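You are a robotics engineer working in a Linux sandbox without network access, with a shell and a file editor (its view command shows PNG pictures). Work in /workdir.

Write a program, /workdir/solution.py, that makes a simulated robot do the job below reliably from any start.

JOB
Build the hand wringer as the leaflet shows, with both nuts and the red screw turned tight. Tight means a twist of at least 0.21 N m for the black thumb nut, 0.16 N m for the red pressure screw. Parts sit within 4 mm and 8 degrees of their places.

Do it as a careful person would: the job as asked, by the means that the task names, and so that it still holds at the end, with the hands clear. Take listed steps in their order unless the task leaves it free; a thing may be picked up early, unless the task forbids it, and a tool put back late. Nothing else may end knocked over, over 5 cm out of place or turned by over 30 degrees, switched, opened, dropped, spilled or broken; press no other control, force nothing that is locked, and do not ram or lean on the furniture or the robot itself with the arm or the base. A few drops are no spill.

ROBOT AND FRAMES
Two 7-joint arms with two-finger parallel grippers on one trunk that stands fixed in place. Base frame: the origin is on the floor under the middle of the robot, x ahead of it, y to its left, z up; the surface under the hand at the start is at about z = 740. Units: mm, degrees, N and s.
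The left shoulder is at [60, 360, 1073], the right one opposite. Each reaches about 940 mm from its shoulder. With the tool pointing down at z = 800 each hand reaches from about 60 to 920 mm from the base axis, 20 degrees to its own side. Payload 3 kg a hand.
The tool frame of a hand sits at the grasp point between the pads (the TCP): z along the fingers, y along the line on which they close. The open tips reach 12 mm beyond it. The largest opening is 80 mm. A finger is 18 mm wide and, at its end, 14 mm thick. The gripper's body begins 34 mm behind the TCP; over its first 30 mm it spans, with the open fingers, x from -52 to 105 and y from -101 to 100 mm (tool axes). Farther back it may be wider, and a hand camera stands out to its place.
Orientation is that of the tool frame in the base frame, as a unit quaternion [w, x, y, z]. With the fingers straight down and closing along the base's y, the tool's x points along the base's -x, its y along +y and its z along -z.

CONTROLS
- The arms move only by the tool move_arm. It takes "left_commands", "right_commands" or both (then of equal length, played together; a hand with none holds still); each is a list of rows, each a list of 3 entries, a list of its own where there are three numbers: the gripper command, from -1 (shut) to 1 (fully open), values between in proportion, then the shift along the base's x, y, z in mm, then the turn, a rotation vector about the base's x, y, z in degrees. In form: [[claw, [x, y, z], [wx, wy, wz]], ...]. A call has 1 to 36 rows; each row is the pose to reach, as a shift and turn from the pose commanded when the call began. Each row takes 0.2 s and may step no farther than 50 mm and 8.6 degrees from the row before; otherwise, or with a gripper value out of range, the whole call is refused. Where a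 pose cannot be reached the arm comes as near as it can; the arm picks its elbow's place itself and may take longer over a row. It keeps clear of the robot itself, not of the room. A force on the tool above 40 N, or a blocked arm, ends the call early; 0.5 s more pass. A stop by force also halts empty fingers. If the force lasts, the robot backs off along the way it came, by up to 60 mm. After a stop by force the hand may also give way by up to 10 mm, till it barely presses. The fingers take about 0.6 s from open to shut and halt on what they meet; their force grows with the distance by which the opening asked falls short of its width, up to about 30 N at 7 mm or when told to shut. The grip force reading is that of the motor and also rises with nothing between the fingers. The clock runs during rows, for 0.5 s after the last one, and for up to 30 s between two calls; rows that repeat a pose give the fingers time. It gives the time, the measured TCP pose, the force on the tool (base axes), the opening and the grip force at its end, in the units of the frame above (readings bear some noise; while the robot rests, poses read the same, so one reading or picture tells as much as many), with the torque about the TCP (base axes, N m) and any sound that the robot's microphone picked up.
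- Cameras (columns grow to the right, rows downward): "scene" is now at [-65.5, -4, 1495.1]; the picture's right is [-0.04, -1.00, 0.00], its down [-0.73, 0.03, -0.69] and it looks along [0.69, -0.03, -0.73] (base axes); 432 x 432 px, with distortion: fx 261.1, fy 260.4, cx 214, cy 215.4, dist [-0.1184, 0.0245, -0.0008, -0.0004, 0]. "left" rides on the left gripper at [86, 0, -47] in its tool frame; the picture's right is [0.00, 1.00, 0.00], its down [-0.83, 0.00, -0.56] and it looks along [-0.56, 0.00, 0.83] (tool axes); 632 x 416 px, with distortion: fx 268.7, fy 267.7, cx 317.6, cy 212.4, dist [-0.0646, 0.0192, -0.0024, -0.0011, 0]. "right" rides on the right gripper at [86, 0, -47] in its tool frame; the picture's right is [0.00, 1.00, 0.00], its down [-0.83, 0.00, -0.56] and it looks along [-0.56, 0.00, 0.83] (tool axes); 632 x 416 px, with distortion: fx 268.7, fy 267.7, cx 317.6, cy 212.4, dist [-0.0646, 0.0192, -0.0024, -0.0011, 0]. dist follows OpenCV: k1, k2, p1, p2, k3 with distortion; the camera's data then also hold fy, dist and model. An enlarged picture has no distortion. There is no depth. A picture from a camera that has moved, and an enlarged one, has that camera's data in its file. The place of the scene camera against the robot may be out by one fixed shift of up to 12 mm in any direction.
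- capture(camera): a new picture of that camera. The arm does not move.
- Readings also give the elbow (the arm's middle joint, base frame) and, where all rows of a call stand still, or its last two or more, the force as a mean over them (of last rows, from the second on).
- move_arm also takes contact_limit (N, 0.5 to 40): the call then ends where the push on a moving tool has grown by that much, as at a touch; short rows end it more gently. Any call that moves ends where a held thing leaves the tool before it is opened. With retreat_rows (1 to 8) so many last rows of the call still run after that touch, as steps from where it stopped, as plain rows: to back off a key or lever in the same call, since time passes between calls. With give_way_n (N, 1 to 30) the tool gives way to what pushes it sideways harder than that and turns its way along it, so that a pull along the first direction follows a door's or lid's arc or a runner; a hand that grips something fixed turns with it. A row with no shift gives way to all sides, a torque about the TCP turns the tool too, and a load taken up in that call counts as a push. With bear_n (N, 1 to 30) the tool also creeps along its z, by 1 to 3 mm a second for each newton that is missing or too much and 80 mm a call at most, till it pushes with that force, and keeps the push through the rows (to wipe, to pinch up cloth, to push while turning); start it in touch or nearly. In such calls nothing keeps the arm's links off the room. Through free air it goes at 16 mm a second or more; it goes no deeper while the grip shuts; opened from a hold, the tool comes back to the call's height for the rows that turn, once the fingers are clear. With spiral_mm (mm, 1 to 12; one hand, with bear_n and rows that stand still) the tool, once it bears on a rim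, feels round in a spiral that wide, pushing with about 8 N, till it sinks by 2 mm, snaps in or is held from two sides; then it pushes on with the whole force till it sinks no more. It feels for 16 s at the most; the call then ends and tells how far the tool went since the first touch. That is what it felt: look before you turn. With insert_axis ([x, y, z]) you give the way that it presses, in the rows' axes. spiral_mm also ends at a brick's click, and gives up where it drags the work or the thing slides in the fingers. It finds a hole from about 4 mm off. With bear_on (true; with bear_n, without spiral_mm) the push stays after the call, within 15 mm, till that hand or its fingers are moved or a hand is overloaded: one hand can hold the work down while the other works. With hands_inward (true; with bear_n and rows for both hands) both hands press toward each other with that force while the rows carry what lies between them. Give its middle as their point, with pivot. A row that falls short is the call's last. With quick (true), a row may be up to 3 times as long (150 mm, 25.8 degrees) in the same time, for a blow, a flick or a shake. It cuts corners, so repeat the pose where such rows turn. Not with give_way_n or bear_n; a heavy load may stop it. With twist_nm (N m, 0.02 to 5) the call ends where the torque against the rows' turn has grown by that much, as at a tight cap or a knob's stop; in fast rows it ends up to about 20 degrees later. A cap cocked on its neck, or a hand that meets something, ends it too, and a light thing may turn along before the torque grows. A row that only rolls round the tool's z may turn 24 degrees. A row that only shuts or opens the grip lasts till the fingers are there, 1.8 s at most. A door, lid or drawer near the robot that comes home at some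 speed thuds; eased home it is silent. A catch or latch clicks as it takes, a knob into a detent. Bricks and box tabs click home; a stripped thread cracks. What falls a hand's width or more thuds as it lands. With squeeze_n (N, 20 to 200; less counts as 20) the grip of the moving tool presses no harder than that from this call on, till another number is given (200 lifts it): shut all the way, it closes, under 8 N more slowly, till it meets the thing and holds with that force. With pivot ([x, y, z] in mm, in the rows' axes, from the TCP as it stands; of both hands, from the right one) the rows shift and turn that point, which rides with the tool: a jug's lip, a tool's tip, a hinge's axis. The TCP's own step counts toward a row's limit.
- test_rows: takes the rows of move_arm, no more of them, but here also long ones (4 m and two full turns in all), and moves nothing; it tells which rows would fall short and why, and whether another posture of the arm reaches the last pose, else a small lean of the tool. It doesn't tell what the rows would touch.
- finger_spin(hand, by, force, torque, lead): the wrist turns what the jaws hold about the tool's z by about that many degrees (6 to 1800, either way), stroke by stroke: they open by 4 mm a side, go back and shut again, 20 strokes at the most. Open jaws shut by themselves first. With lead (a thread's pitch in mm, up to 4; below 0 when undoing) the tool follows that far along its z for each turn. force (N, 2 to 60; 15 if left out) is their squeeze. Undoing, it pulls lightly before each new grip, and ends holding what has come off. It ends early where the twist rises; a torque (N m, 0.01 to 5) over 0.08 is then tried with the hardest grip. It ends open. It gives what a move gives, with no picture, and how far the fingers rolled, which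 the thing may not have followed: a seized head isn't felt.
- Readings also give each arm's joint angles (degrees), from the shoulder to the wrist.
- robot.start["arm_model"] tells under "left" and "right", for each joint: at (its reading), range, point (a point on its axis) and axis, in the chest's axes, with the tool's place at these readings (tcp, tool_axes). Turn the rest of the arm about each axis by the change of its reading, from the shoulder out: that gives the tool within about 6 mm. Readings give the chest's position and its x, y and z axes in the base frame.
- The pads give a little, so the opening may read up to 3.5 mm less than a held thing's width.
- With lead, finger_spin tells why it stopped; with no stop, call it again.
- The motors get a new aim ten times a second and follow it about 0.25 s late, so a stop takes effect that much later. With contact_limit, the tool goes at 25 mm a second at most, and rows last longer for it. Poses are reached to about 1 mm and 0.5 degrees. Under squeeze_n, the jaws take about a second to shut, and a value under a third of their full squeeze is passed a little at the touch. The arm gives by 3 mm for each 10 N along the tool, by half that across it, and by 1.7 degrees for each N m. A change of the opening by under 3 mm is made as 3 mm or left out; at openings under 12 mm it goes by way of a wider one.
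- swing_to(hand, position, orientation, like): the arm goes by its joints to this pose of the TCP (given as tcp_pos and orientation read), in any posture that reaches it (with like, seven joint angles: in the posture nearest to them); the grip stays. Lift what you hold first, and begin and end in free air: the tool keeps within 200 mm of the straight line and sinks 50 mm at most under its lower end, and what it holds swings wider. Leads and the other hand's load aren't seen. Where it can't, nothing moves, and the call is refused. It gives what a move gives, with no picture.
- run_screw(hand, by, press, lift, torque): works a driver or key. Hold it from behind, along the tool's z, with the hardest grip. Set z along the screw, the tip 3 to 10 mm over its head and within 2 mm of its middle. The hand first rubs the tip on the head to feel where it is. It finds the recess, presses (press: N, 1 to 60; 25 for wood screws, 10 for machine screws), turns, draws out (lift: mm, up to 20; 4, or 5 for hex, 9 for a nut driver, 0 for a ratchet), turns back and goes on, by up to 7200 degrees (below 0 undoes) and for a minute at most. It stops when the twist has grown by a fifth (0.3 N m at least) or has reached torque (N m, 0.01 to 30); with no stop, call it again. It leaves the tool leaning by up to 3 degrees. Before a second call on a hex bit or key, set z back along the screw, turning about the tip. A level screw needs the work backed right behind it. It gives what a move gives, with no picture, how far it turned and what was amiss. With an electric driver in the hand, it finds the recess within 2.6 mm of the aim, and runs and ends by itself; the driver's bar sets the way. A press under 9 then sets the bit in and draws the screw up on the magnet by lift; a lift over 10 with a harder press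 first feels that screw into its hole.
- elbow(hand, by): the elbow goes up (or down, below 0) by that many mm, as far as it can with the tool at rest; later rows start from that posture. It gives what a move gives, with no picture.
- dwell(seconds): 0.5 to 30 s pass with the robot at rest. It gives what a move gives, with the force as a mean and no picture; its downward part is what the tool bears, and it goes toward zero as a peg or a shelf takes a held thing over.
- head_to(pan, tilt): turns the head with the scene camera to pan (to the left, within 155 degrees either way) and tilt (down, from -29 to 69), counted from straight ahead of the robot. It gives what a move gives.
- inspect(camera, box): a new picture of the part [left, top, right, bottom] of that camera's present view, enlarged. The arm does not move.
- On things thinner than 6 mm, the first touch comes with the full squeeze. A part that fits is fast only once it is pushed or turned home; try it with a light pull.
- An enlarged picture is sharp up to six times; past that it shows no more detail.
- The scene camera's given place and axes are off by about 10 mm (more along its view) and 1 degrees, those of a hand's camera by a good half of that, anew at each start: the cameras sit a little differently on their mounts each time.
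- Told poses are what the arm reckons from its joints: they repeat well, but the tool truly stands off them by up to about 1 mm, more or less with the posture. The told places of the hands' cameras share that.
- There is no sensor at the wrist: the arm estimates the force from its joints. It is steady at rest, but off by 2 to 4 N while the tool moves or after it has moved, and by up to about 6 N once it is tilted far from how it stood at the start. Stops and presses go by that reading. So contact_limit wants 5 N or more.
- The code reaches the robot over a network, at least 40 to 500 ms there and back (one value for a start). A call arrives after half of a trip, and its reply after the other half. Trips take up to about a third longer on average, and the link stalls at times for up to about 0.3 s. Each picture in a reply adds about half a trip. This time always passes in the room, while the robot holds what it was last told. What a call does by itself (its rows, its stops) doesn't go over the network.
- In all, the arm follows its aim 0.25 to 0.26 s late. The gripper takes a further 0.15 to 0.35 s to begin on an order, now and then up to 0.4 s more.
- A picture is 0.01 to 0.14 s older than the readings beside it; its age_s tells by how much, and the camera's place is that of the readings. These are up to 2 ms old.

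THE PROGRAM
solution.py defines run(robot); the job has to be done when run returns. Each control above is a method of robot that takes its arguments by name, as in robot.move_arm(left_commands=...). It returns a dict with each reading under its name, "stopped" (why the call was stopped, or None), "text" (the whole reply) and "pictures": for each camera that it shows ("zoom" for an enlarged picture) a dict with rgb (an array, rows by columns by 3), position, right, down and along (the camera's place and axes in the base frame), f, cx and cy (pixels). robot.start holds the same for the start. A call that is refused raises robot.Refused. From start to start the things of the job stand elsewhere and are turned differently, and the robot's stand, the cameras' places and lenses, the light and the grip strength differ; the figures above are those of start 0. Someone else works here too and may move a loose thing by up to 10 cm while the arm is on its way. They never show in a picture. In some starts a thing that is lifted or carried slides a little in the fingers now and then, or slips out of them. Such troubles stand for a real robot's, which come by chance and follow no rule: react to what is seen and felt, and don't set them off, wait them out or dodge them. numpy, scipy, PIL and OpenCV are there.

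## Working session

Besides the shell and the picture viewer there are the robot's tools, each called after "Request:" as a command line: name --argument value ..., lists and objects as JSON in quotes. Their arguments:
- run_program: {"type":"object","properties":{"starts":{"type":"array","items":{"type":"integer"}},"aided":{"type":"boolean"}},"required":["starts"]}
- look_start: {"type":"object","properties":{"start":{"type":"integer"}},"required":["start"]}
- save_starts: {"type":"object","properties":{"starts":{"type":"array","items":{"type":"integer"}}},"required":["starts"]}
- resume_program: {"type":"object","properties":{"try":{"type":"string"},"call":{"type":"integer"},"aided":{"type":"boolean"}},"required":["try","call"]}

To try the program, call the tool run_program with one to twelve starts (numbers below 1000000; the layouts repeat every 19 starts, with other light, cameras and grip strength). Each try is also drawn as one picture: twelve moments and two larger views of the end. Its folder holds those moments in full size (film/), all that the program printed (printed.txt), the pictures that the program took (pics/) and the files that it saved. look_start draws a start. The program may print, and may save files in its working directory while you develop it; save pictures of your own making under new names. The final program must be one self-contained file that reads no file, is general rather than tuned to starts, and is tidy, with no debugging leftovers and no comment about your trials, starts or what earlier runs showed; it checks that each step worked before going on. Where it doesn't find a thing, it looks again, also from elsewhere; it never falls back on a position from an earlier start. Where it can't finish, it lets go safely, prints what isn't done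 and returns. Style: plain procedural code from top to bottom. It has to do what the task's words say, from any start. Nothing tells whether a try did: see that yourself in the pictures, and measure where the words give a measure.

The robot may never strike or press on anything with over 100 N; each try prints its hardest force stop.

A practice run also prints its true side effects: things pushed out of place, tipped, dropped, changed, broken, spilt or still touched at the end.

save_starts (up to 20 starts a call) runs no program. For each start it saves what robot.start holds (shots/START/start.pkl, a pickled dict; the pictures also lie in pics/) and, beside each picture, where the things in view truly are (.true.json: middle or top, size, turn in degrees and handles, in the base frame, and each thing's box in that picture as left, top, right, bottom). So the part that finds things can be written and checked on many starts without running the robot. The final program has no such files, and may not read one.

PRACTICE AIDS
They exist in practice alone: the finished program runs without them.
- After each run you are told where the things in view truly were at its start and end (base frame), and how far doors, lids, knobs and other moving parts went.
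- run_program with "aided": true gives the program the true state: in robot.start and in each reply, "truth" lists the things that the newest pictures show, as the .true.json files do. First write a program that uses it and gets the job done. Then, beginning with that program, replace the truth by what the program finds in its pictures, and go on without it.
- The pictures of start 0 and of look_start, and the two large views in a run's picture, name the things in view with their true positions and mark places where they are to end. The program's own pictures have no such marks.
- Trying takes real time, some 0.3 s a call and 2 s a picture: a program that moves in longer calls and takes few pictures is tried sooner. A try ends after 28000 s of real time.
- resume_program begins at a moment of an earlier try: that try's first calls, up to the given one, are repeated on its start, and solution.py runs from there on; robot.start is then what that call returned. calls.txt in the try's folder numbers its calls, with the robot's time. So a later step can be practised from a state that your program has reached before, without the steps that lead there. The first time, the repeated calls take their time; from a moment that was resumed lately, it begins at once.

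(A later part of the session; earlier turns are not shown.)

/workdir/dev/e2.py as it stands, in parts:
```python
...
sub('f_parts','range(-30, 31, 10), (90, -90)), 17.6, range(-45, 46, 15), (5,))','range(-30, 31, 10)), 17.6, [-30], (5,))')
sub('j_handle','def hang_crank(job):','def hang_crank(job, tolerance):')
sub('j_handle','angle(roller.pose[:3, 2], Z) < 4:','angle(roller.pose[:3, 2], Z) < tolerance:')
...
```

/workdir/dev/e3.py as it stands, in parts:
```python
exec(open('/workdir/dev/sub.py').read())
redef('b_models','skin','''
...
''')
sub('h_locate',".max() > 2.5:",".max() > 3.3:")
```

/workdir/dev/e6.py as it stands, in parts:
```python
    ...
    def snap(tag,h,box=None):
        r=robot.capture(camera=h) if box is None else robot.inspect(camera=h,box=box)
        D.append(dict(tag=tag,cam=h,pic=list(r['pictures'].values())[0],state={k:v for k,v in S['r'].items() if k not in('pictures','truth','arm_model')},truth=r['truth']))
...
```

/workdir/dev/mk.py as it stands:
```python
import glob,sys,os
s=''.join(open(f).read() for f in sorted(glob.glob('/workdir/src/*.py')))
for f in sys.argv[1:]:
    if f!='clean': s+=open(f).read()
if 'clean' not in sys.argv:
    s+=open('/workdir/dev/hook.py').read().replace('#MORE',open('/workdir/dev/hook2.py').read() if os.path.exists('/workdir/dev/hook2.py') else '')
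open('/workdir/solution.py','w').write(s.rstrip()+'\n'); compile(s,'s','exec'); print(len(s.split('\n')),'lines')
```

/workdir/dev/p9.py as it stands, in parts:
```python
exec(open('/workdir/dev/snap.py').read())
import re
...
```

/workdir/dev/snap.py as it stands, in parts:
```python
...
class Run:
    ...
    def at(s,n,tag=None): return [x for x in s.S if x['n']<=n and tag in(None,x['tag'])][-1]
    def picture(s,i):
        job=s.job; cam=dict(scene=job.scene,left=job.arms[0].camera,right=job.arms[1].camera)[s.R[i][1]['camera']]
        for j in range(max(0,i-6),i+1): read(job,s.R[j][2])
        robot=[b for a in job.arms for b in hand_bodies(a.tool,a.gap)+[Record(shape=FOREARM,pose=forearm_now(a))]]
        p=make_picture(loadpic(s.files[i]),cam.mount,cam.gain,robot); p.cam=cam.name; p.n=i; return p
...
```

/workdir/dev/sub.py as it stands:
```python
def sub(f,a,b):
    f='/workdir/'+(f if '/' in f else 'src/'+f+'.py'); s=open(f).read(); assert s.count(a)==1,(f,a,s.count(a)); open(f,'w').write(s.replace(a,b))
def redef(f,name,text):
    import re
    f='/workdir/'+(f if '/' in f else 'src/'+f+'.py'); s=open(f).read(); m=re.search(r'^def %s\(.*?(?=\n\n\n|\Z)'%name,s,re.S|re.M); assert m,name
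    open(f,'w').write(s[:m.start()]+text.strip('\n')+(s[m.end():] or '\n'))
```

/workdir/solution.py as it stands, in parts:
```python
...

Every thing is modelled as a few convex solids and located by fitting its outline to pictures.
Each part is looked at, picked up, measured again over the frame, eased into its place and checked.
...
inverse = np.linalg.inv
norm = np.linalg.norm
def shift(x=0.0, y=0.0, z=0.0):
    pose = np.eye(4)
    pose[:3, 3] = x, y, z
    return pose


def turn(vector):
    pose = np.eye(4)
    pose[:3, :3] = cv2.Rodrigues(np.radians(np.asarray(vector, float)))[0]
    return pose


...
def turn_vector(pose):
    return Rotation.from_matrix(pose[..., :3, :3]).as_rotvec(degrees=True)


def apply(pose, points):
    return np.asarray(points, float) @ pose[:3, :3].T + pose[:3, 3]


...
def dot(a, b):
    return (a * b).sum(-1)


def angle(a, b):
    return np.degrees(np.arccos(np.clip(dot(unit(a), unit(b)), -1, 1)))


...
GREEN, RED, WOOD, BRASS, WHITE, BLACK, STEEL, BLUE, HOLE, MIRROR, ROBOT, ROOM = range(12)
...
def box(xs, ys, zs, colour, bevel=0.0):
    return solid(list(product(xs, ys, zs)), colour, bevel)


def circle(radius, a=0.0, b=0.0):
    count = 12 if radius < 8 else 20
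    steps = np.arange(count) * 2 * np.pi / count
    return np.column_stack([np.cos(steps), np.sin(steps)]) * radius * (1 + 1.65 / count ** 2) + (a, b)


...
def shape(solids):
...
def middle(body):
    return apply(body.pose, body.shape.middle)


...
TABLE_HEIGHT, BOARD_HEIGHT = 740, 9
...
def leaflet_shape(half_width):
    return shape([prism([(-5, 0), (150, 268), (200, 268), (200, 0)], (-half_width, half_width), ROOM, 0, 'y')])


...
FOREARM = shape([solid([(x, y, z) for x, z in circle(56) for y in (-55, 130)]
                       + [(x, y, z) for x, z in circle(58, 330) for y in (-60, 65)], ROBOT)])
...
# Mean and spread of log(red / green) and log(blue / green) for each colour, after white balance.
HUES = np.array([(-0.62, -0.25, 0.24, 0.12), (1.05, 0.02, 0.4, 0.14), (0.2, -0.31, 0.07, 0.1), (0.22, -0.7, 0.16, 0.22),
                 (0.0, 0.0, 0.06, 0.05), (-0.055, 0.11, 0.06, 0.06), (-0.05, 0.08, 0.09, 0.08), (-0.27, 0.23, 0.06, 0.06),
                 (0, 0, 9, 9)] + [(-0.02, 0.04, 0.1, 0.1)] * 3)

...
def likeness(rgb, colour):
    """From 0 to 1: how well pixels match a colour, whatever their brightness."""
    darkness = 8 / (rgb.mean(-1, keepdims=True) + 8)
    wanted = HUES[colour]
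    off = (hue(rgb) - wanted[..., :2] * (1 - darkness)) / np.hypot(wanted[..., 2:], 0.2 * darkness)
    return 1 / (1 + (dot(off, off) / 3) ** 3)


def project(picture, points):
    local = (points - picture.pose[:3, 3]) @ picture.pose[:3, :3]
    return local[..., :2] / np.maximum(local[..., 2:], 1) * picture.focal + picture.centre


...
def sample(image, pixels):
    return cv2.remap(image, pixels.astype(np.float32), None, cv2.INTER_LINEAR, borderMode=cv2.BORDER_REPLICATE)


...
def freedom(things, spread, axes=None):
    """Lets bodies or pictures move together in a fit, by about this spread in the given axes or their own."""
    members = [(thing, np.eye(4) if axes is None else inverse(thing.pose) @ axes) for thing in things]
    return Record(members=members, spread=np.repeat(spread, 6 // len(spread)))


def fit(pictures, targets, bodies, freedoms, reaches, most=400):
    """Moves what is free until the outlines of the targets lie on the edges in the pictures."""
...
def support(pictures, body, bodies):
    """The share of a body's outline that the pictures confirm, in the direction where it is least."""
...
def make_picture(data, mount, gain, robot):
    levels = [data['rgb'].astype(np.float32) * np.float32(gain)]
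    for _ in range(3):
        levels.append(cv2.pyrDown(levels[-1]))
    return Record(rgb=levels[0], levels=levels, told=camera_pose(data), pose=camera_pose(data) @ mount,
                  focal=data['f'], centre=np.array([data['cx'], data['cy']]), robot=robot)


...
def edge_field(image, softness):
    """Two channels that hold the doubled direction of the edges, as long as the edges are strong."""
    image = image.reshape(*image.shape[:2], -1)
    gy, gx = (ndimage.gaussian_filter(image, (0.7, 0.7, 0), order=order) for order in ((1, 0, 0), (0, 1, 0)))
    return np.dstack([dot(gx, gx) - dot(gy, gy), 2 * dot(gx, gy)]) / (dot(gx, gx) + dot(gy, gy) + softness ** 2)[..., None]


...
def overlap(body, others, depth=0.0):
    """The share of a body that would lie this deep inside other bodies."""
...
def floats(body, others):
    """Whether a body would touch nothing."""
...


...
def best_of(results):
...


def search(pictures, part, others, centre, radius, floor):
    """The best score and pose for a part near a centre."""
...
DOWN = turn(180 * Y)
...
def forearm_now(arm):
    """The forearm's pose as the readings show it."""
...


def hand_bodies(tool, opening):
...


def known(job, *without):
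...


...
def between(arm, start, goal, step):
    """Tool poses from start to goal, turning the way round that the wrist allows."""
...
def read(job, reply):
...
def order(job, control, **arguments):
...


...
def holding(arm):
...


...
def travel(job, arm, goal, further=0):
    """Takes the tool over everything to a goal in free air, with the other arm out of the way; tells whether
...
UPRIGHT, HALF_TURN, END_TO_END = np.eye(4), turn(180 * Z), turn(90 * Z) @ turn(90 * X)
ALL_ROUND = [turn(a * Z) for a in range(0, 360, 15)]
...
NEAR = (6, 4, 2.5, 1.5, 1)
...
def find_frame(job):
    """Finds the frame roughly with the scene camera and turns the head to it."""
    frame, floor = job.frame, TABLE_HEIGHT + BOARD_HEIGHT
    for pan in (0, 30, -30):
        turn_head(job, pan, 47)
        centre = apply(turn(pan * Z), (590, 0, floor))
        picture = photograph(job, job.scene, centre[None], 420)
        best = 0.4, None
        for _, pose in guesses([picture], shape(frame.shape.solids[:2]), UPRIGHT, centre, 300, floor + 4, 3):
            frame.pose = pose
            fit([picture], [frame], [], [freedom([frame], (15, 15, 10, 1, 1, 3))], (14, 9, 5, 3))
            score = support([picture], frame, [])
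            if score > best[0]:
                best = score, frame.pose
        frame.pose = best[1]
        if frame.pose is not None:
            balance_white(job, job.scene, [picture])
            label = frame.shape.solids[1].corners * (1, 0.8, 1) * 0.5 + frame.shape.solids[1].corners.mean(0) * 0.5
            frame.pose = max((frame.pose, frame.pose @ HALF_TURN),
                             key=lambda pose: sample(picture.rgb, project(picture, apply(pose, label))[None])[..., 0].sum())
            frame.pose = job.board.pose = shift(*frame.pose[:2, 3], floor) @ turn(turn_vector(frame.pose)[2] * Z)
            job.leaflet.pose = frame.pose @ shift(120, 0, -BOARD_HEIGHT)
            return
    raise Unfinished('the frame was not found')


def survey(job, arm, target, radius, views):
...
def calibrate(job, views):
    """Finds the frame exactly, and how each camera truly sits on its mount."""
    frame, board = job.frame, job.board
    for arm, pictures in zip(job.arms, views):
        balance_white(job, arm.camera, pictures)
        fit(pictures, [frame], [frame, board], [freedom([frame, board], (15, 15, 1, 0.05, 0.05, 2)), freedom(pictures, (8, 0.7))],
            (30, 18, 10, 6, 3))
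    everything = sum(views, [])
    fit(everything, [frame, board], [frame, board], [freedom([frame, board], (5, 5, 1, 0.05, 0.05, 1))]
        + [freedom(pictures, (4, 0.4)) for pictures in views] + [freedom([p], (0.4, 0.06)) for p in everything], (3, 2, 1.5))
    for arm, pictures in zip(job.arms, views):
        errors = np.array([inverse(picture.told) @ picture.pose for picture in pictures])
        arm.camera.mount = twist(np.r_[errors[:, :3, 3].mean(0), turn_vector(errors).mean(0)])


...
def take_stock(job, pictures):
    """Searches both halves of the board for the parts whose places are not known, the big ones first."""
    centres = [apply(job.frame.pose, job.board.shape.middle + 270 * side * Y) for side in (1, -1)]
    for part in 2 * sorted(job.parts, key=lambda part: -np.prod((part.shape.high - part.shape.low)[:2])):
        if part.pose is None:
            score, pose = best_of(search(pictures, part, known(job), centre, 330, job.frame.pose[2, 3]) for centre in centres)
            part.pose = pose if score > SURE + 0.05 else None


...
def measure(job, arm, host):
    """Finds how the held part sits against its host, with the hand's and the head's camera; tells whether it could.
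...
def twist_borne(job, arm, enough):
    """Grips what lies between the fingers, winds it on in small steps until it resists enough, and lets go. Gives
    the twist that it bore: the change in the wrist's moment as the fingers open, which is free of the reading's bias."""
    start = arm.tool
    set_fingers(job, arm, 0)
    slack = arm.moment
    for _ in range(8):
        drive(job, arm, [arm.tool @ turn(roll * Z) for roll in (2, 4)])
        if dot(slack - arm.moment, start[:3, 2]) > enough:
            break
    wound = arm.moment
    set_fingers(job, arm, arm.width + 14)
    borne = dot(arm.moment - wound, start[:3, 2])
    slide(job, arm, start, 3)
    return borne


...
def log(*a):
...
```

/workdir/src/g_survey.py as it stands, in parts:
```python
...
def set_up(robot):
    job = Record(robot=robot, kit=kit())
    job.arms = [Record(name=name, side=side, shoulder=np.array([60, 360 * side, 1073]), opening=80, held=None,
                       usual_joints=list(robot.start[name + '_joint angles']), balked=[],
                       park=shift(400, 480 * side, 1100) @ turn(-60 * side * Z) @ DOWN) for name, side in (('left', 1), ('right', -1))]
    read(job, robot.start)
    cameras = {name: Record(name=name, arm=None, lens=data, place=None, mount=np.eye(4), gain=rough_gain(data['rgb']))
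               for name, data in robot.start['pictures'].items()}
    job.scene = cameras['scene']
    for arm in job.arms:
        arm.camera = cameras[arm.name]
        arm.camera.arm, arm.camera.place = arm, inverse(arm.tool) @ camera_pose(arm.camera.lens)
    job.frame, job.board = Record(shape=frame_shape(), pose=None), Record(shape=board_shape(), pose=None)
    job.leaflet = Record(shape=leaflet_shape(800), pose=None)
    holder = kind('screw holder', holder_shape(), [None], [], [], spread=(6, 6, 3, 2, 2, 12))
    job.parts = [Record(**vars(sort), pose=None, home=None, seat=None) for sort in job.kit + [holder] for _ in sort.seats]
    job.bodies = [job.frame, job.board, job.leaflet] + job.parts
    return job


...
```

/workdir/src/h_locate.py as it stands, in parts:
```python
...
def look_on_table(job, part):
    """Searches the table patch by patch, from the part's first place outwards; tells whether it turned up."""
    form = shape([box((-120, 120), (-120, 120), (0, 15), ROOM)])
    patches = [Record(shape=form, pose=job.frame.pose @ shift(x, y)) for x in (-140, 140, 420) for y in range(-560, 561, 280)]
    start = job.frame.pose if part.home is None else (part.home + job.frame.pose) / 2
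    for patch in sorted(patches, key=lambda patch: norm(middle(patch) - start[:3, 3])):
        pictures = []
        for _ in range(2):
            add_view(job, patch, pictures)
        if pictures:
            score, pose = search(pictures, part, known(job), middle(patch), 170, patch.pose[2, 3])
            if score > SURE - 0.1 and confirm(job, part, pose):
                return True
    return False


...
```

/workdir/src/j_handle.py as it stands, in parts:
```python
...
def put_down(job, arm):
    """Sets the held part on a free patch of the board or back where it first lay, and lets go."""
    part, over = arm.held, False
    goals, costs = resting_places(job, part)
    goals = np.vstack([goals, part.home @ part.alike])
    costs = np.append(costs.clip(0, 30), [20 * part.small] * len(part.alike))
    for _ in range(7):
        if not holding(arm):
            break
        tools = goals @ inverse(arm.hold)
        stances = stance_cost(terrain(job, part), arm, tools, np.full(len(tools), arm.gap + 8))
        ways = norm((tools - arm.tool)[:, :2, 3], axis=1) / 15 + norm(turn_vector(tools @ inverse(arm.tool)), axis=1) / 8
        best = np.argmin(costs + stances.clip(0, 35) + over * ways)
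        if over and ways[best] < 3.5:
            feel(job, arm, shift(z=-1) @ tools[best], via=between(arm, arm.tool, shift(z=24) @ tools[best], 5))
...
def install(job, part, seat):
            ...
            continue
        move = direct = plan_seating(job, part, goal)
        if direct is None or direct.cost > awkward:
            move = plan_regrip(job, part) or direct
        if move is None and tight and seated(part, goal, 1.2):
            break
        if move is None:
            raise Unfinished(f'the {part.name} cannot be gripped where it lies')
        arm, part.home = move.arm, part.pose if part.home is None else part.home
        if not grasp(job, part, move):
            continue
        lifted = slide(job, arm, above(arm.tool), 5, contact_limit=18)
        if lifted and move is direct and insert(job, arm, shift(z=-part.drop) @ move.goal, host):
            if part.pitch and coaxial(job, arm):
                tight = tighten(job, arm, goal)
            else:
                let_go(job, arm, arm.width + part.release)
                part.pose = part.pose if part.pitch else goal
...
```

```bash
cd /workdir && cat > dev/res.py <<'E'
# res.py run n tag nkinds : builds a solution.py that goes on from a snapshot; resume at the printed call
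exec(open('/workdir/dev/snap.py').read())
r=Run(sys.argv[1]); sn=r.at(int(sys.argv[2]),sys.argv[3]); st=dict(r.R[0][2]); st['pictures']={c:dict(p,rgb=p['rgb'].shape) for c,p in st['pictures'].items()}
def plain(x):
    if isinstance(x,np.ndarray): return 'np.array(%r)'%x.tolist()
    if isinstance(x,dict): return '{'+','.join('%r:%s'%(k,plain(v)) for k,v in x.items())+'}'
    if isinstance(x,(list,tuple)): return '['+','.join(map(plain,x))+']'
    return repr(x.item() if isinstance(x,np.generic) else x)
open('/tmp/res.py','w').write('''
_sn,_st=%s,%s
_su=set_up
def set_up(robot):
    for p in _st['pictures'].values(): p['rgb']=np.full(p['rgb'],128,np.uint8)
    job=_su(Record(start=_st)); job.robot=robot; return job
def get_to_know(job):
    sn=_sn
    for b,p in zip(job.bodies,sn['poses']): b.pose=p
    for b,p in zip(job.parts,sn['seats']): b.seat=p
    job.leaflet.shape=leaflet_shape(sn['leaf'])
    for a,v in zip(job.arms,sn['arms']): vars(a).update(v)
    for c,v in zip((job.scene,job.arms[0].camera,job.arms[1].camera),sn['cams']): c.mount,c.gain,c.place=v
    order(job,'dwell',seconds=0.5)
    for k in job.kit: k.seats=k.seats[sum(p.seat is not None for p in job.parts if p.name==k.name):]
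    job.kit=[k for k in job.kit if k.seats][:%s]
'''%(plain(sn),plain(st),sys.argv[4]))
os.system('python3 /workdir/dev/mk.py /tmp/res.py'); print('snapshot at',sn['n'],r.R[sn['n']][2].get('time_s'))
E
python3 dev/res.py 026_start218 540 everywhere 1; sed -n 529,536p runs/026_start218/calls.txt | cut -c1-100
```

```text
1714 lines
snapshot at 532 None
529 917.9 s move_arm
530 919.1 s move_arm
531 921.0 s move_arm
532 921.1 s inspect
533 924.7 s move_arm
534 924.8 s inspect
535 928.9 s move_arm
536 929.0 s inspect
```

Request:
resume_program --try "026_start218" --call 532

```text
start 218: the program ran to its end; ended at 1193 s after 121 calls; force stops 0; side effects: none; picture: runs/027_start218/film.png
truly, at the start (base frame, mm): drip gutter middle [475.0, -385.0, 761.0], turned 0.0 degrees; crank roller middle [394.0, 28.0, 765.0], turned -90.0 degrees; plain roller middle [475.0, 276.0, 770.0], turned 0.0 degrees; bearing block middle [650.0, 450.0, 764.0], turned -90.0 degrees; red spring middle [623.0, 536.0, 750.0], turned -4.0 degrees; apron board middle [470.0, 365.0, 759.0], turned 0.0 degrees; bearing block middle [650.0, 390.0, 764.0], turned -90.0 degrees; red spring middle [650.0, 275.0, 761.0], turned -90.0 degrees; apron board middle [470.0, 447.0, 759.0], turned 0.0 degrees; black pressure beam middle [475.0, -210.0, 761.0], turned 0.0 degrees; green top bar middle [475.0, -292.0, 766.0], turned 0.0 degrees; black thumb nut middle [659.0, -156.0, 756.0], turned 89.0 degrees; black thumb nut middle [650.0, -290.0, 756.0], turned -90.0 degrees; red pressure screw middle [645.0, -380.0, 784.0], turned -90.0 degrees; wringer frame middle [565.0, 50.0, 860.0], turned -90.0 degrees; screw holder middle [645.0, -380.0, 769.0], turned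 -90.0 degrees
truly, at the end (base frame, mm): drip gutter middle [564.0, 50.0, 772.0], turned 91.0 degrees; crank roller middle [560.0, 12.0, 806.0], turned -90.0 degrees; plain roller middle [566.0, 50.0, 869.0], turned 90.0 degrees; bearing block middle [565.0, 178.0, 890.0], turned 90.0 degrees; red spring middle [563.0, 179.0, 906.0], turned 170.0 degrees; apron board middle [503.0, 50.0, 838.0], turned -90.0 degrees; bearing block middle [564.0, -77.0, 890.0], turned -90.0 degrees; red spring middle [564.0, -78.0, 907.0], turned 74.0 degrees; apron board middle [627.0, 49.0, 838.0], turned -90.0 degrees; black pressure beam middle [475.0, -210.0, 761.0], turned 0.0 degrees; green top bar middle [475.0, -292.0, 766.0], turned 0.0 degrees; black thumb nut middle [659.0, -156.0, 756.0], turned 89.0 degrees; black thumb nut middle [650.0, -290.0, 756.0], turned -90.0 degrees; red pressure screw middle [645.0, -380.0, 784.0], turned -90.0 degrees; screw holder middle [645.0, -380.0, 769.0], turned -90.0 degrees
Not done: pressure beam, top bar, thumb nut, thumb nut, pressure screw
```

```bash
cd /workdir; dev/F 027_start218 | cut -c1-170; python3 dev/res.py 026_start214 400 plan 1
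```

```text
 952.2 #18 stock 3.5 [('red sprin', [-9.0, -216.0, 23.0]), ('pressure ', [-89.0, -260.0, 4.0]), ('top bar', [-90.0, -342.0, 5.0]), ('thumb nut', [85.0, -341.0, 0.0]), ('t
 976.3 #26 look red spring False [-9. -216.3 23.1 -67. 60.8 73.1] 0.26 2.7
 994.8 #35 survey frame
1010.4 #43 survey frame
1035.9 #51 look red spring True [138. 84.8 2.6 -82.4 59.7 82.6] 0.69 2.0
1035.9 #51 on frame True
1035.9 #51 plan red spring None 0.8
1035.9 #51 plan red spring None 0.8
1035.9 #51 plan red spring left 37.4 w 24 56 pick [136.2 96.8 10.4 -23.7 -3.7 -160.1] put [70. 280. 18.8 -1.4 -1.3 -90.] 2.7
1057.1 #57 grasp True 23.8 [131.6 106.2 2.7 49.1 84.9 -69.4] 0.65
1067.3 #63 measure True [58.4 280. 56.9 -3.6 89.7 -3.1] in [-7.4 -0.6 11.1 70.5 -67.2 -67.6] 0.72 0.2
1075.0 #66 put down
1084.8 #73 look red spring True [57.4 281.8 12.2 -23.1 88. -23.9] 0.75 1.7
1084.8 #73 plan red spring None 0.9
1084.8 #73 plan red spring left 9.9 w 21.5 35.5 pick [72.5 281.6 16.7 39. -0.2 175.2] put [73.1 280. 19.4 0. 43.1 0.] 4.8
1106.8 #78 grasp True 21.1 [56.3 280.6 12.2 -127.3 -0. -127.1] 0.83
1118.9 #84 measure True [75.2 279.8 47.9 -0.9 -21.2 -0.2] in [4.7 0.2 16. 1.1 64.5 0.6] 0.87 0.9
1123.9 #85 move_arm left [638.4, 330.0, 768.0] F [-1.2, 2.6, 1.5] o 21.1 r14 touch
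1126.8 #87 put down
1135.9 #93 look red spring True [75.4 281.1 1.5 0. 0.1 9.4] 0.94 1.5
1135.9 #93 plan red spring left 2.6 w 21.5 35.5 pick [76.5 281. 24.5 0.4 8.1 -5.6] put [-1.1 127. 173.7 -12.6 0. 179.6] 1.3
1149.8 #98 grasp True 21.1 [74.6 281.6 1.5 0. 0.1 -5.4] 1.0
1161.3 #103 measure True [-0.7 126.9 233.8 -1.1 0.7 -179.6] in [0.8 -1. 25. 0.2 8.9 -0.1] 0.83 0.3
1164.0 #106 measure True [0.1 126.6 203.5 -0.4 0. -179.7] in [0.8 -1.1 25.2 0.2 8.9 -0.] 0.76 0.2
1168.7 #109 measure True [-0.1 126.9 148.9 0.3 0. -179.6] in [0.2 -1.1 25.8 0.3 8.8 -0.1] 0.63 0.2
1168.7 #109 insert True 21.1
1183.2 #117 look red spring True [-1.9 128.1 145.3 0. 0.1 -0.4] 0.75 2.2
1183.2 #117 DONE red spring [2.2 0.1]
1192.5 #121 end cpu 41.47906309
1714 lines
snapshot at 329 None
```

Request:
resume_program --try "026_start214" --call 329

```text
start 214: the program ran to its end; ended at 1371 s after 305 calls; force stops 0; side effects: none; picture: runs/028_start214/film.png
truly, at the start (base frame, mm): drip gutter middle [425.0, -435.0, 761.0], turned 0.0 degrees; crank roller middle [344.0, -22.0, 765.0], turned -90.0 degrees; plain roller middle [425.0, 226.0, 770.0], turned 0.0 degrees; bearing block middle [600.0, 400.0, 764.0], turned -90.0 degrees; red spring middle [600.0, 280.0, 761.0], turned -90.0 degrees; apron board middle [420.0, 315.0, 759.0], turned 0.0 degrees; bearing block middle [600.0, 340.0, 764.0], turned -90.0 degrees; red spring middle [600.0, 225.0, 761.0], turned -90.0 degrees; apron board middle [420.0, 397.0, 759.0], turned 0.0 degrees; black pressure beam middle [425.0, -260.0, 761.0], turned 0.0 degrees; green top bar middle [425.0, -342.0, 766.0], turned 0.0 degrees; black thumb nut middle [598.0, -246.0, 756.0], turned 92.0 degrees;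 black thumb nut middle [600.0, -340.0, 756.0], turned -90.0 degrees; red pressure screw middle [582.0, -486.0, 775.0], turned -175.0 degrees; screw holder middle [595.0, -430.0, 769.0], turned -90.0 degrees; wringer leaflet middle [808.0, -367.0, 873.0], turned -94.0 degrees
truly, at the end (base frame, mm): drip gutter middle [515.0, 0.0, 772.0], turned 91.0 degrees; crank roller middle [510.0, -38.0, 806.0], turned -90.0 degrees; plain roller middle [425.0, 226.0, 770.0], turned 0.0 degrees; bearing block middle [600.0, 400.0, 764.0], turned -90.0 degrees; red spring middle [600.0, 280.0, 761.0], turned -90.0 degrees; apron board middle [577.0, 0.0, 838.0], turned -90.0 degrees; bearing block middle [600.0, 340.0, 764.0], turned -90.0 degrees; red spring middle [600.0, 225.0, 761.0], turned -90.0 degrees; apron board middle [415.0, 44.0, 762.0], turned -79.0 degrees; black pressure beam middle [425.0, -260.0, 761.0], turned 0.0 degrees; green top bar middle [425.0, -342.0, 766.0], turned 0.0 degrees; black thumb nut middle [598.0, -246.0, 756.0], turned 92.0 degrees; black thumb nut middle [600.0, -340.0, 756.0], turned -90.0 degrees; red pressure screw middle [582.0, -477.0, 774.0], turned 93.0 degrees; screw holder middle [595.0, -429.0, 769.0], turned -89.0 degrees
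Stopped: the apron board would not go into its place
Not done: apron board, plain roller, bearing block, bearing block, red spring, red spring, pressure beam, top bar, thumb nut, thumb nut, pressure screw
```

```bash
cd /workdir; dev/F 028_start214 | cut -c1-170 | grep -v measure
```

```text
 743.2 #8 look apron board True [-95. 313.4 7.4 -0.6 0.4 90.] 0.98 1.3
 743.2 #8 plan apron board left 2.6 w 49.7 63.7 pick [-65. 313.5 18.9 -0.6 -0.1 0.] put [62. -30. 96.5 -0. -0. -90.] 0.3
 755.0 #13 grasp True 49.6 [-98. 314.9 7.4 -0.4 -0.6 -90.] 0.99
 777.7 #31 insert True 49.6
 789.4 #38 look apron board True [61.5 -0.4 84.5 -0. 0.8 0.3] 0.81 1.6
 789.4 #38 DONE apron board [0.5 0.8]
 800.1 #44 look apron board True [-99.8 44.4 7.4 -0.7 -2.3 11.1] 0.76 1.5
 800.1 #44 plan apron board None 0.2
 800.1 #44 plan apron board None 0.2
 800.1 #44 plan apron board right 17.1 w 49.7 63.7 pick [-120.9 149. 21.2 -7.2 2.7 100.8] put [-223.3 12.2 15. -5.8 3.4 119.9] 1.0
 824.3 #52 grasp True 50.0 [-101. 44.8 7.4 -0.7 -2.3 11.] 0.8
 843.1 #61 put down
 851.6 #66 look apron board True [-99.2 43.3 8.2 -0.5 -3.8 11.4] 0.92 1.4
 851.6 #66 plan apron board None 0.2
 851.6 #66 plan apron board None 0.2
 851.6 #66 plan apron board right 17.6 w 49.7 57.7 pick [-122. 151.5 20.3 -5.5 -1. 101.3] put [-225.2 15.5 13.4 -2.4 1.4 120.] 0.9
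 869.2 #73 grasp True 50.0 [-99.6 42.9 8.2 -0.5 -3.8 11.5] 0.78
 886.4 #82 put down
 894.9 #87 look apron board True [-99.1 45.5 8.2 -0.6 -3.4 11.8] 0.9 1.4
 894.9 #87 plan apron board None 0.2
 894.9 #87 plan apron board None 0.2
 894.9 #87 plan apron board right 17.1 w 49.7 63.7 pick [-121.6 149.8 21.9 -8.1 1.7 101.4] put [-223.3 12.2 15. -5.8 3.4 119.9] 0.9
 915.0 #94 grasp True 50.0 [-99.3 45.4 8.2 -0.6 -3.4 11.8] 0.76
 932.2 #103 put down
 940.8 #108 look apron board True [-99.2 43.5 8.2 -0.5 -3.6 11.6] 0.91 1.4
 940.8 #108 plan apron board None 0.2
 940.8 #108 plan apron board None 0.2
 940.8 #108 plan apron board right 17.1 w 49.7 63.7 pick [-121.5 147.8 22. -8.2 1.5 101.3] put [-223.3 12.2 15. -5.8 3.4 119.9] 0.9
 961.2 #115 grasp True 49.6 [-99.6 43.3 8.2 -0.5 -3.6 11.7] 0.76
 977.6 #123 put down
 986.2 #128 look apron board True [-99.6 43.3 8.2 -0.5 -3.6 11.3] 0.9 1.4
 986.2 #128 plan apron board None 0.2
 986.2 #128 plan apron board None 0.2
 986.2 #128 plan apron board right 17.6 w 49.7 57.7 pick [-122.1 151.5 20.4 -5.3 -0.9 101.2] put [-225.2 15.5 13.4 -2.4 1.4 120.] 0.9
1004.2 #135 grasp True 50.0 [-100. 43. 8.2 -0.5 -3.6 11.4] 0.76
1021.0 #144 put down
1029.7 #149 look apron board True [-98.3 44.2 8.2 -0.5 -3.6 11.8] 0.9 1.6
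1029.7 #149 plan apron board None 0.2
1029.7 #149 plan apron board None 0.2
1029.7 #149 plan apron board right 17.1 w 49.7 63.7 pick [-120.9 148.5 22. -8.2 1.5 101.4] put [-223.3 12.2 15. -5.8 3.4 119.9] 1.0
1049.8 #156 grasp True 50.0 [-98.7 43.9 8.2 -0.5 -3.6 11.8] 0.71
1067.4 #165 put down
1086.9 #176 survey frame
1097.4 #181 look apron board True [-98. 44.1 7.5 -0.6 -3.3 11.9] 0.79 1.3
1097.4 #181 plan apron board None 0.2
1097.4 #181 plan apron board None 0.2
1097.4 #181 plan apron board right 17.1 w 49.7 63.7 pick [-120.8 148.4 21.3 -8. 1.8 101.6] put [-223.2 12.2 15. -5.8 3.4 119.9] 0.8
1120.4 #188 grasp True 50.0 [-99.6 44.9 7.5 -0.6 -3.3 11.8] 0.77
1136.8 #196 put down
1145.3 #201 look apron board True [-99.9 44. 8.2 -0.5 -3.4 11.3] 0.88 1.4
1145.3 #201 plan apron board None 0.2
1145.3 #201 plan apron board None 0.2
1145.3 #201 plan apron board right 17.1 w 49.7 63.7 pick [-121.6 148.4 22.1 -8. 1.6 101.] put [-223.2 12.2 15. -5.8 3.4 119.9] 0.9
1165.5 #208 grasp True 49.6 [-101.3 43.9 8.2 -0.5 -3.4 11.3] 0.77
1182.8 #217 put down
1191.4 #222 look apron board True [-99.6 43.7 8.1 -0.5 -3.5 11.5] 0.89 1.4
1191.4 #222 plan apron board None 0.2
1191.4 #222 plan apron board None 0.2
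1191.4 #222 plan apron board right 17.1 w 49.7 63.7 pick [-121.7 148.1 22. -8.1 1.6 101.2] put [-223.2 12.2 15. -5.8 3.4 119.9] 0.8
1211.2 #229 grasp True 50.0 [-101. 44.1 8.1 -0.5 -3.5 11.5] 0.82
1228.8 #238 put down
1237.4 #243 look apron board True [-98.7 43.8 8.2 -0.5 -3.6 11.5] 0.9 1.5
1237.4 #243 plan apron board None 0.2
1237.4 #243 plan apron board None 0.2
1237.4 #243 plan apron board right 17.1 w 49.7 63.7 pick [-120.9 148.2 22.2 -8.2 1.4 101.2] put [-223.2 12.2 15. -5.8 3.4 119.9] 0.9
1257.3 #250 grasp True 49.6 [-100. 43.7 8.2 -0.5 -3.6 11.5] 0.82
1275.0 #259 put down
1283.5 #264 look apron board True [-100.1 42.8 8.1 -0.5 -3.5 11.] 0.86 1.3
1283.5 #264 plan apron board None 0.2
1283.5 #264 plan apron board None 0.2
1283.5 #264 plan apron board right 17.6 w 49.7 57.7 pick [-122. 151.1 20.4 -5.2 -0.8 100.9] put [-225.1 15.6 13.4 -2.4 1.4 120.] 0.8
1300.4 #271 grasp True 50.0 [-101.2 43. 8.1 -0.5 -3.5 11.] 0.75
1317.0 #280 put down
1325.6 #285 look apron board True [-98.9 44.6 8.1 -0.5 -3.8 11.4] 0.91 1.4
1325.6 #285 plan apron board None 0.3
1325.6 #285 plan apron board None 0.2
1325.6 #285 plan apron board right 17.1 w 49.7 63.7 pick [-120.9 149.1 21.9 -8.3 1.4 101.1] put [-223.2 12.2 15. -5.8 3.4 119.9] 0.9
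1345.4 #292 grasp True 49.6 [-100. 44.9 8.1 -0.5 -3.8 11.4] 0.79
1362.8 #301 put down
1371.1 #305 end cpu 65.140888873
```

```bash
cd /workdir && cat > /tmp/e.py <<'E'
exec(open('/workdir/dev/sub.py').read())
sub('j_handle','''    goals = np.vstack([goals, part.home @ part.alike])
    costs = np.append(costs.clip(0, 30), [20 * part.small] * len(part.alike))
''','''    goals = np.array([*goals, *part.homes])
    costs = np.append(costs.clip(0, 30), [20 * part.small] * len(part.homes))
''')
sub('j_handle','or back where it first lay, and lets go.','or back where it was easy to take, and lets go.')
sub('j_handle','''        arm, part.home = move.arm, part.pose if part.home is None else part.home
''','''        if move is direct and not part.homes:
            part.homes = [part.pose @ same for same in part.alike]
        arm = move.arm
''')
sub('g_survey','home=None','homes=[]')
sub('h_locate',"job.frame.pose if part.home is None else (part.home + job.frame.pose) / 2","np.mean([job.frame.pose] + part.homes[:1], axis=0)")
E
python3 /tmp/e.py; grep -n "home" src/*.py; awk 'length>120{print FILENAME":"FNR": "$0}' src/*.py
```

```text
src/g_survey.py:22:    job.parts = [Record(**vars(sort), pose=None, homes=[], seat=None) for sort in job.kit + [holder] for _ in sort.seats]
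src/h_locate.py:114:    start = np.mean([job.frame.pose] + part.homes[:1], axis=0)
src/j_handle.py:136:    goals = np.array([*goals, *part.homes])
src/j_handle.py:137:    costs = np.append(costs.clip(0, 30), [20 * part.small] * len(part.homes))
src/j_handle.py:228:        if move is direct and not part.homes:
src/j_handle.py:229:            part.homes = [part.pose @ same for same in part.alike]
src/b_models.py:27:     return shape([box((-250, 120), (-490, 450), (-BOARD_HEIGHT, 0), BLUE)] + [box(xs, ys, (0, 6), WOOD) for xs, ys in strips])
src/b_models.py:59:     return shape([box((-21, 21), (-120, 120), (0, 13), BLACK, 0.4), box((-13.5, 13.5), (-138, 138), (0, 13), BLACK, 0.4)])
src/b_models.py:76:     knob = [solid([(x, y, z) for z, cut in levels for end in (1, -1) for x, y in circle(radius - cut, a * end, b * end)], RED)
src/c_vision.py:5:                  (0.0, 0.0, 0.06, 0.05), (-0.055, 0.11, 0.06, 0.06), (-0.05, 0.08, 0.09, 0.08), (-0.27, 0.23, 0.06, 0.06),
src/c_vision.py:87:     place = np.arange(3 - half, half - 2) + (0.5 * (after - before) / np.maximum(2 * peak - before - after, 1e-6)).clip(-1, 1)
src/c_vision.py:155:     return linalg.eigvalsh(seen + 0.03 * np.trace(seen) * np.eye(3), expected + 0.03 * np.trace(expected) * np.eye(3))[0]
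src/d_search.py:21:     return np.dstack([dot(gx, gx) - dot(gy, gy), 2 * dot(gx, gy)]) / (dot(gx, gx) + dot(gy, gy) + softness ** 2)[..., None]
src/d_search.py:42:         ground += shown * np.dstack([likeness(rgb, colour) for colour in colours] + [edge_field(np.log(rgb + 25), 0.07)])
src/d_search.py:48:     layers = [((view == c) / max(shares[c], 1) - 0.5 * ring / ring.sum()) * shares[c] ** 0.5 / (shares[colours] ** 0.5).sum()
src/d_search.py:96:     return support(pictures, trial, others) - overlap(trial, others, 1.5) - 0.15 * (part.small and floats(trial, others))
src/d_search.py:120:     found = [guess for rest in part.rests + part.leans for guess in guesses(pictures, part.shape, rest, centre, radius, floor, 6)]
src/e_motion.py:126:             legs = [between(arm, c, d, step) + [d] for c, d in ((arm.tool, a), (a, b), (b, low)) if not np.allclose(c, d)]
src/e_motion.py:235:     pixels = flat * (1 + lens['dist'][0] * square + lens['dist'][1] * square ** 2) * lens['f'] + (lens['cx'], lens['cy'])
src/e_motion.py:243:     robot = [body for arm in job.arms for body in hand_bodies(arm.tool, arm.gap) + [Record(shape=FOREARM, pose=forearm_now(arm))]]
src/f_parts.py:20:     return [shift(0, y, height) @ turn(roll * Y) @ turn(yaw * Z) @ DOWN for y, roll, yaw in product(places, rolls, yaws)]
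src/f_parts.py:35:     return Record(name=name, shape=form, small=form.high[1] < 50, seats=seats, stages=stages, grips=holds, **{**usual, **details})
src/f_parts.py:57:              rests=[UPRIGHT, turn(90 * X), turn(90 * Y)], leans=[turn(140 * X), turn(180 * X)], spread=(6, 12), drop=21),
src/f_parts.py:62:              **dict(small, alike=ALL_ROUND + [pose @ shift(z=24) @ turn(180 * Y) for pose in ALL_ROUND]), drop=5, cant=6),
src/g_survey.py:11:                        park=shift(400, 480 * side, 1100) @ turn(-60 * side * Z) @ DOWN) for name, side in (('left', 1), ('right', -1))]
src/g_survey.py:22:     job.parts = [Record(**vars(sort), pose=None, homes=[], seat=None) for sort in job.kit + [holder] for _ in sort.seats]
src/g_survey.py:51:                              key=lambda pose: sample(picture.rgb, project(picture, apply(pose, label))[None])[..., 0].sum())
src/g_survey.py:69:     return survey(job, arm, job.board.shape.middle + 340 * arm.side * Y, 260, [(400, 0, 28), (400, -90, 15), (380, -170, 20)])
src/g_survey.py:81:         fit(pictures, [frame], [frame, board], [freedom([frame, board], (15, 15, 1, 0.05, 0.05, 2)), freedom(pictures, (8, 0.7))],
src/g_survey.py:85:         + [freedom(pictures, (4, 0.4)) for pictures in views] + [freedom([p], (0.4, 0.06)) for p in everything], (3, 2, 1.5))
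src/g_survey.py:115:         agreement = 2 * a * b / (cv2.blur(a * a + b * b, (7, 7)) + 0.005) * np.all(list(map(in_picture, pictures, pixels)), 0)
src/g_survey.py:129:             score, pose = best_of(search(pictures, part, known(job), centre, 330, job.frame.pose[2, 3]) for centre in centres)
src/h_locate.py:106:     score, pose = best_of(search(pictures, part, known(job), centre, 160, centre[2] + z) for z in (11, 94, 135, 175, 205))
src/h_locate.py:113:     patches = [Record(shape=form, pose=job.frame.pose @ shift(x, y)) for x in (-140, 140, 420) for y in range(-560, 561, 280)]
src/i_plan.py:20:                 best = Record(cost=totals.min(), arm=arm, grip=grip, same=part.alike[costs[k].argmin()], goal=goals[totals.argmin()])
src/i_plan.py:59:             costs.append(angle(rest[:3, 2], Z) / 6 + abs(lean) / 8 + 2 * (1 - pose[0, 2]) + norm(spot - middle(part)) / 200)
src/j_handle.py:29:         fit([picture], [trial], known(job, part), [freedom([trial], (3, 3, 0.02, 0.01, 0.01, 2), shift(*middle(part)))], NEAR)
src/j_handle.py:110:     if not (travel(job, arm, shift(z=heights[0] + 30) @ seat @ inverse(arm.hold)) and holding(arm) and measure(job, arm, host)):
src/j_handle.py:143:         ways = norm((tools - arm.tool)[:, :2, 3], axis=1) / 15 + norm(turn_vector(tools @ inverse(arm.tool)), axis=1) / 8
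src/j_handle.py:165:     the twist that it bore: the change in the wrist's moment as the fingers open, which is free of the reading's bias."""
```

```bash
cd /workdir && cp -r src /tmp/src028 && cat > /tmp/e.py <<'E'
exec(open('/workdir/dev/sub.py').read())
sub('b_models','''    return shape([box((-250, 120), (-490, 450), (-BOARD_HEIGHT, 0), BLUE)] + [box(xs, ys, (0, 6), WOOD) for xs, ys in strips])''',
'''    rails = [box(xs, ys, (0, 6), WOOD) for xs, ys in strips]
    return shape([box((-250, 120), (-490, 450), (-BOARD_HEIGHT, 0), BLUE)] + rails)''')
sub('b_models','BLACK, 0.4), box((-13.5','BLACK, 0.4),\n                  box((-13.5')
sub('b_models','for end in (1, -1) for x, y in circle(radius - cut','for end in (1, -1)\n                   for x, y in circle(radius - cut')
sub('c_vision','''HUES = np.array([(-0.62, -0.25, 0.24, 0.12), (1.05, 0.02, 0.4, 0.14), (0.2, -0.31, 0.07, 0.1), (0.22, -0.7, 0.16, 0.22),
                 (0.0, 0.0, 0.06, 0.05), (-0.055, 0.11, 0.06, 0.06), (-0.05, 0.08, 0.09, 0.08), (-0.27, 0.23, 0.06, 0.06),
                 (0, 0, 9, 9)] + [(-0.02, 0.04, 0.1, 0.1)] * 3)''','''HUES = np.array([(-0.62, -0.25, 0.24, 0.12), (1.05, 0.02, 0.4, 0.14), (0.2, -0.31, 0.07, 0.1),
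                 (0.22, -0.7, 0.16, 0.22), (0.0, 0.0, 0.06, 0.05), (-0.055, 0.11, 0.06, 0.06),
                 (-0.05, 0.08, 0.09, 0.08), (-0.27, 0.23, 0.06, 0.06), (0, 0, 9, 9)] + [(-0.02, 0.04, 0.1, 0.1)] * 3)''')
sub('c_vision','''    place = np.arange(3 - half, half - 2) + (0.5 * (after - before) / np.maximum(2 * peak - before - after, 1e-6)).clip(-1, 1)''',
'''    fraction = 0.5 * (after - before) / np.maximum(2 * peak - before - after, 1e-6)
    place = np.arange(3 - half, half - 2) + fraction.clip(-1, 1)''')
sub('c_vision','''    return linalg.eigvalsh(seen + 0.03 * np.trace(seen) * np.eye(3), expected + 0.03 * np.trace(expected) * np.eye(3))[0]''',
'''    return linalg.eigvalsh(*(sums + 0.03 * np.trace(sums) * np.eye(3) for sums in (seen, expected)))[0]''')
sub('d_search','''    return np.dstack([dot(gx, gx) - dot(gy, gy), 2 * dot(gx, gy)]) / (dot(gx, gx) + dot(gy, gy) + softness ** 2)[..., None]''',
'''    strength = dot(gx, gx) + dot(gy, gy) + softness ** 2
    return np.dstack([dot(gx, gx) - dot(gy, gy), 2 * dot(gx, gy)]) / strength[..., None]''')
sub('d_search','''        ground += shown * np.dstack([likeness(rgb, colour) for colour in colours] + [edge_field(np.log(rgb + 25), 0.07)])''',
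'''        ground += shown * np.dstack([likeness(rgb, c) for c in colours] + [edge_field(np.log(rgb + 25), 0.07)])''')
sub('d_search','''    layers = [((view == c) / max(shares[c], 1) - 0.5 * ring / ring.sum()) * shares[c] ** 0.5 / (shares[colours] ** 0.5).sum()
              for c in colours]''','''    weights = shares ** 0.5 / (shares[colours] ** 0.5).sum()
    layers = [((view == c) / max(shares[c], 1) - 0.5 * ring / ring.sum()) * weights[c] for c in colours]''')
sub('d_search','''    return support(pictures, trial, others) - overlap(trial, others, 1.5) - 0.15 * (part.small and floats(trial, others))''',
'''    doubt = overlap(trial, others, 1.5) + 0.15 * (part.small and floats(trial, others))
    return support(pictures, trial, others) - doubt''')
sub('d_search','part.rests + part.leans for guess in guesses','part.rests + part.leans\n             for guess in guesses')
sub('e_motion','''            legs = [between(arm, c, d, step) + [d] for c, d in ((arm.tool, a), (a, b), (b, low)) if not np.allclose(c, d)]
            return sum(legs, []) + [low]''','''            legs = [(c, d) for c, d in ((arm.tool, a), (a, b), (b, low)) if not np.allclose(c, d)]
            return [pose for c, d in legs for pose in between(arm, c, d, step) + [d]] + [low]''')
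sub('e_motion','''    pixels = flat * (1 + lens['dist'][0] * square + lens['dist'][1] * square ** 2) * lens['f'] + (lens['cx'], lens['cy'])''',
'''    distortion = 1 + lens['dist'][0] * square + lens['dist'][1] * square ** 2
    pixels = flat * distortion * lens['f'] + (lens['cx'], lens['cy'])''')
sub('e_motion','''    robot = [body for arm in job.arms for body in hand_bodies(arm.tool, arm.gap) + [Record(shape=FOREARM, pose=forearm_now(arm))]]
    return make_picture(data, camera.mount, camera.gain, robot)''','''    hands = [body for arm in job.arms for body in hand_bodies(arm.tool, arm.gap)]
    forearms = [Record(shape=FOREARM, pose=forearm_now(arm)) for arm in job.arms]
    return make_picture(data, camera.mount, camera.gain, hands + forearms)''')
sub('f_parts','@ DOWN for y, roll, yaw in','@ DOWN\n            for y, roll, yaw in')
sub('f_parts','grips=holds, **{**usual','grips=holds,\n                  **{**usual')
sub('f_parts','turn(180 * X)], spread=(6, 12), drop=21),','turn(180 * X)],\n             spread=(6, 12), drop=21),')
sub('f_parts','for pose in ALL_ROUND]), drop=5, cant=6),','for pose in ALL_ROUND]),\n             drop=5, cant=6),')
sub('g_survey',"@ DOWN) for name, side in","@ DOWN)\n                for name, side in")
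sub('g_survey',"seat=None) for sort in","seat=None)\n                 for sort in")
sub('g_survey','''            frame.pose = max((frame.pose, frame.pose @ HALF_TURN),
                             key=lambda pose: sample(picture.rgb, project(picture, apply(pose, label))[None])[..., 0].sum())
''','''            ways_round = (frame.pose, frame.pose @ HALF_TURN)
            labels = np.array([project(picture, apply(pose, label)) for pose in ways_round])
            frame.pose = ways_round[sample(picture.rgb, labels)[..., 0].sum(1).argmax()]
''')
sub('g_survey','''    return survey(job, arm, job.board.shape.middle + 340 * arm.side * Y, 260, [(400, 0, 28), (400, -90, 15), (380, -170, 20)])''',
'''    target = job.board.shape.middle + 340 * arm.side * Y
    return survey(job, arm, target, 260, [(400, 0, 28), (400, -90, 15), (380, -170, 20)])''')
sub('g_survey','''        fit(pictures, [frame], [frame, board], [freedom([frame, board], (15, 15, 1, 0.05, 0.05, 2)), freedom(pictures, (8, 0.7))],
            (30, 18, 10, 6, 3))''','''        freedoms = [freedom([frame, board], (15, 15, 1, 0.05, 0.05, 2)), freedom(pictures, (8, 0.7))]
        fit(pictures, [frame], [frame, board], freedoms, (30, 18, 10, 6, 3))''')
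sub('g_survey','''    fit(everything, [frame, board], [frame, board], [freedom([frame, board], (5, 5, 1, 0.05, 0.05, 1))]
        + [freedom(pictures, (4, 0.4)) for pictures in views] + [freedom([p], (0.4, 0.06)) for p in everything], (3, 2, 1.5))''',
'''    freedoms = [freedom([frame, board], (5, 5, 1, 0.05, 0.05, 1))]
    freedoms += [freedom(pictures, (4, 0.4)) for pictures in views]
    freedoms += [freedom([picture], (0.4, 0.06)) for picture in everything]
    fit(everything, [frame, board], [frame, board], freedoms, (3, 2, 1.5))''')
sub('g_survey','330, job.frame.pose[2, 3]) for centre in centres)','330, floor) for centre in centres)')
sub('g_survey','''    centres = [apply(job.frame.pose, job.board.shape.middle + 270 * side * Y) for side in (1, -1)]
''','''    centres = [apply(job.frame.pose, job.board.shape.middle + 270 * side * Y) for side in (1, -1)]
    floor = job.frame.pose[2, 3]
''')
sub('h_locate','''    score, pose = best_of(search(pictures, part, known(job), centre, 160, centre[2] + z) for z in (11, 94, 135, 175, 205))''',
'''    floors = centre[2] + np.array([11, 94, 135, 175, 205])
    score, pose = best_of(search(pictures, part, known(job), centre, 160, floor) for floor in floors)''')
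sub('h_locate','''    patches = [Record(shape=form, pose=job.frame.pose @ shift(x, y)) for x in (-140, 140, 420) for y in range(-560, 561, 280)]''',
'''    patches = [Record(shape=form, pose=job.frame.pose @ shift(x, y))
               for x, y in product((-140, 140, 420), range(-560, 561, 280))]''')
sub('i_plan','argmin()], goal=goals','argmin()],\n                              goal=goals')
sub('i_plan','''            costs.append(angle(rest[:3, 2], Z) / 6 + abs(lean) / 8 + 2 * (1 - pose[0, 2]) + norm(spot - middle(part)) / 200)''',
'''            costs.append(angle(rest[:3, 2], Z) / 6 + abs(lean) / 8 + 2 * (1 - pose[0, 2])
                         + norm(spot - middle(part)) / 200)''')
sub('j_handle','''        fit([picture], [trial], known(job, part), [freedom([trial], (3, 3, 0.02, 0.01, 0.01, 2), shift(*middle(part)))], NEAR)''',
'''        sliding = freedom([trial], (3, 3, 0.02, 0.01, 0.01, 2), shift(*middle(part)))
        fit([picture], [trial], known(job, part), [sliding], NEAR)''')
sub('j_handle','''    if not (travel(job, arm, shift(z=heights[0] + 30) @ seat @ inverse(arm.hold)) and holding(arm) and measure(job, arm, host)):''',
'''    arrived = travel(job, arm, shift(z=heights[0] + 30) @ seat @ inverse(arm.hold))
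    if not (arrived and holding(arm) and measure(job, arm, host)):''')
sub('j_handle','''        ways = norm((tools - arm.tool)[:, :2, 3], axis=1) / 15 + norm(turn_vector(tools @ inverse(arm.tool)), axis=1) / 8''',
'''        turns = norm(turn_vector(tools @ inverse(arm.tool)), axis=1)
        ways = norm((tools - arm.tool)[:, :2, 3], axis=1) / 15 + turns / 8''')
sub('j_handle','''    """Grips what lies between the fingers, winds it on in small steps until it resists enough, and lets go. Gives
    the twist that it bore: the change in the wrist's moment as the fingers open, which is free of the reading's bias."""''',
'''    """Grips what lies between the fingers, winds it on in small steps until it resists enough, and lets go.
    Gives the twist that it bore: the change in the wrist's moment as the fingers open, which has no bias."""''')
E
python3 /tmp/e.py; awk 'length>120{print FILENAME":"FNR": "$0}' src/*.py; python3 dev/mk.py clean; python3 -m pyflakes solution.py 2>&1 | head; cat dev/replay.py
```

```text
src/g_survey.py:121:         agreement = 2 * a * b / (cv2.blur(a * a + b * b, (7, 7)) + 0.005) * np.all(list(map(in_picture, pictures, pixels)), 0)
1642 lines
python3.13: No module named pyflakes
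import sys,pickle,glob,cv2,re,numpy as np,os
d='/workdir/runs/'+sys.argv[1]
R=[]; f=open(d+'/rec.pkl','rb')
try:
    while True: R.append(pickle.load(f))
except EOFError: pass
files=[x for x in sorted(glob.glob(d+'/pics/*.png'),key=lambda x:int(os.path.basename(x).split('_')[0])) if 'zoom' in x]
class Robot:
    class Refused(Exception): pass
    def __init__(s):
        s.start=R[0][2]; s.i=0
        for p in s.start['pictures'].values(): p['rgb']=cv2.imdecode(p['rgb'],1)
    def __getattr__(s,n):
        def g(**k):
            s.i+=1
            if s.i>=len(R) or R[s.i][0]!=n: print('diverged at',s.i,n); raise EOFError
            r=R[s.i][2]
            if n=='inspect': r['pictures']['zoom']['rgb']=cv2.imread(files.pop(0))[:,:,::-1].copy()
            return r
        return g
src=open(d+'/solution.py').read()
if '_snap' not in src:
    h=open('/workdir/dev/hook2.py').read(); src=src.replace('_run=run\n',h[h.index('def _snap'):]+'_run=run\n')
G={}; exec(src,G); G['_J'].update(replay=True,logfile='/tmp/replay_%s.txt'%sys.argv[1],dir=d)
try: G['run'](Robot())
except EOFError: pass
G['_save']()
```

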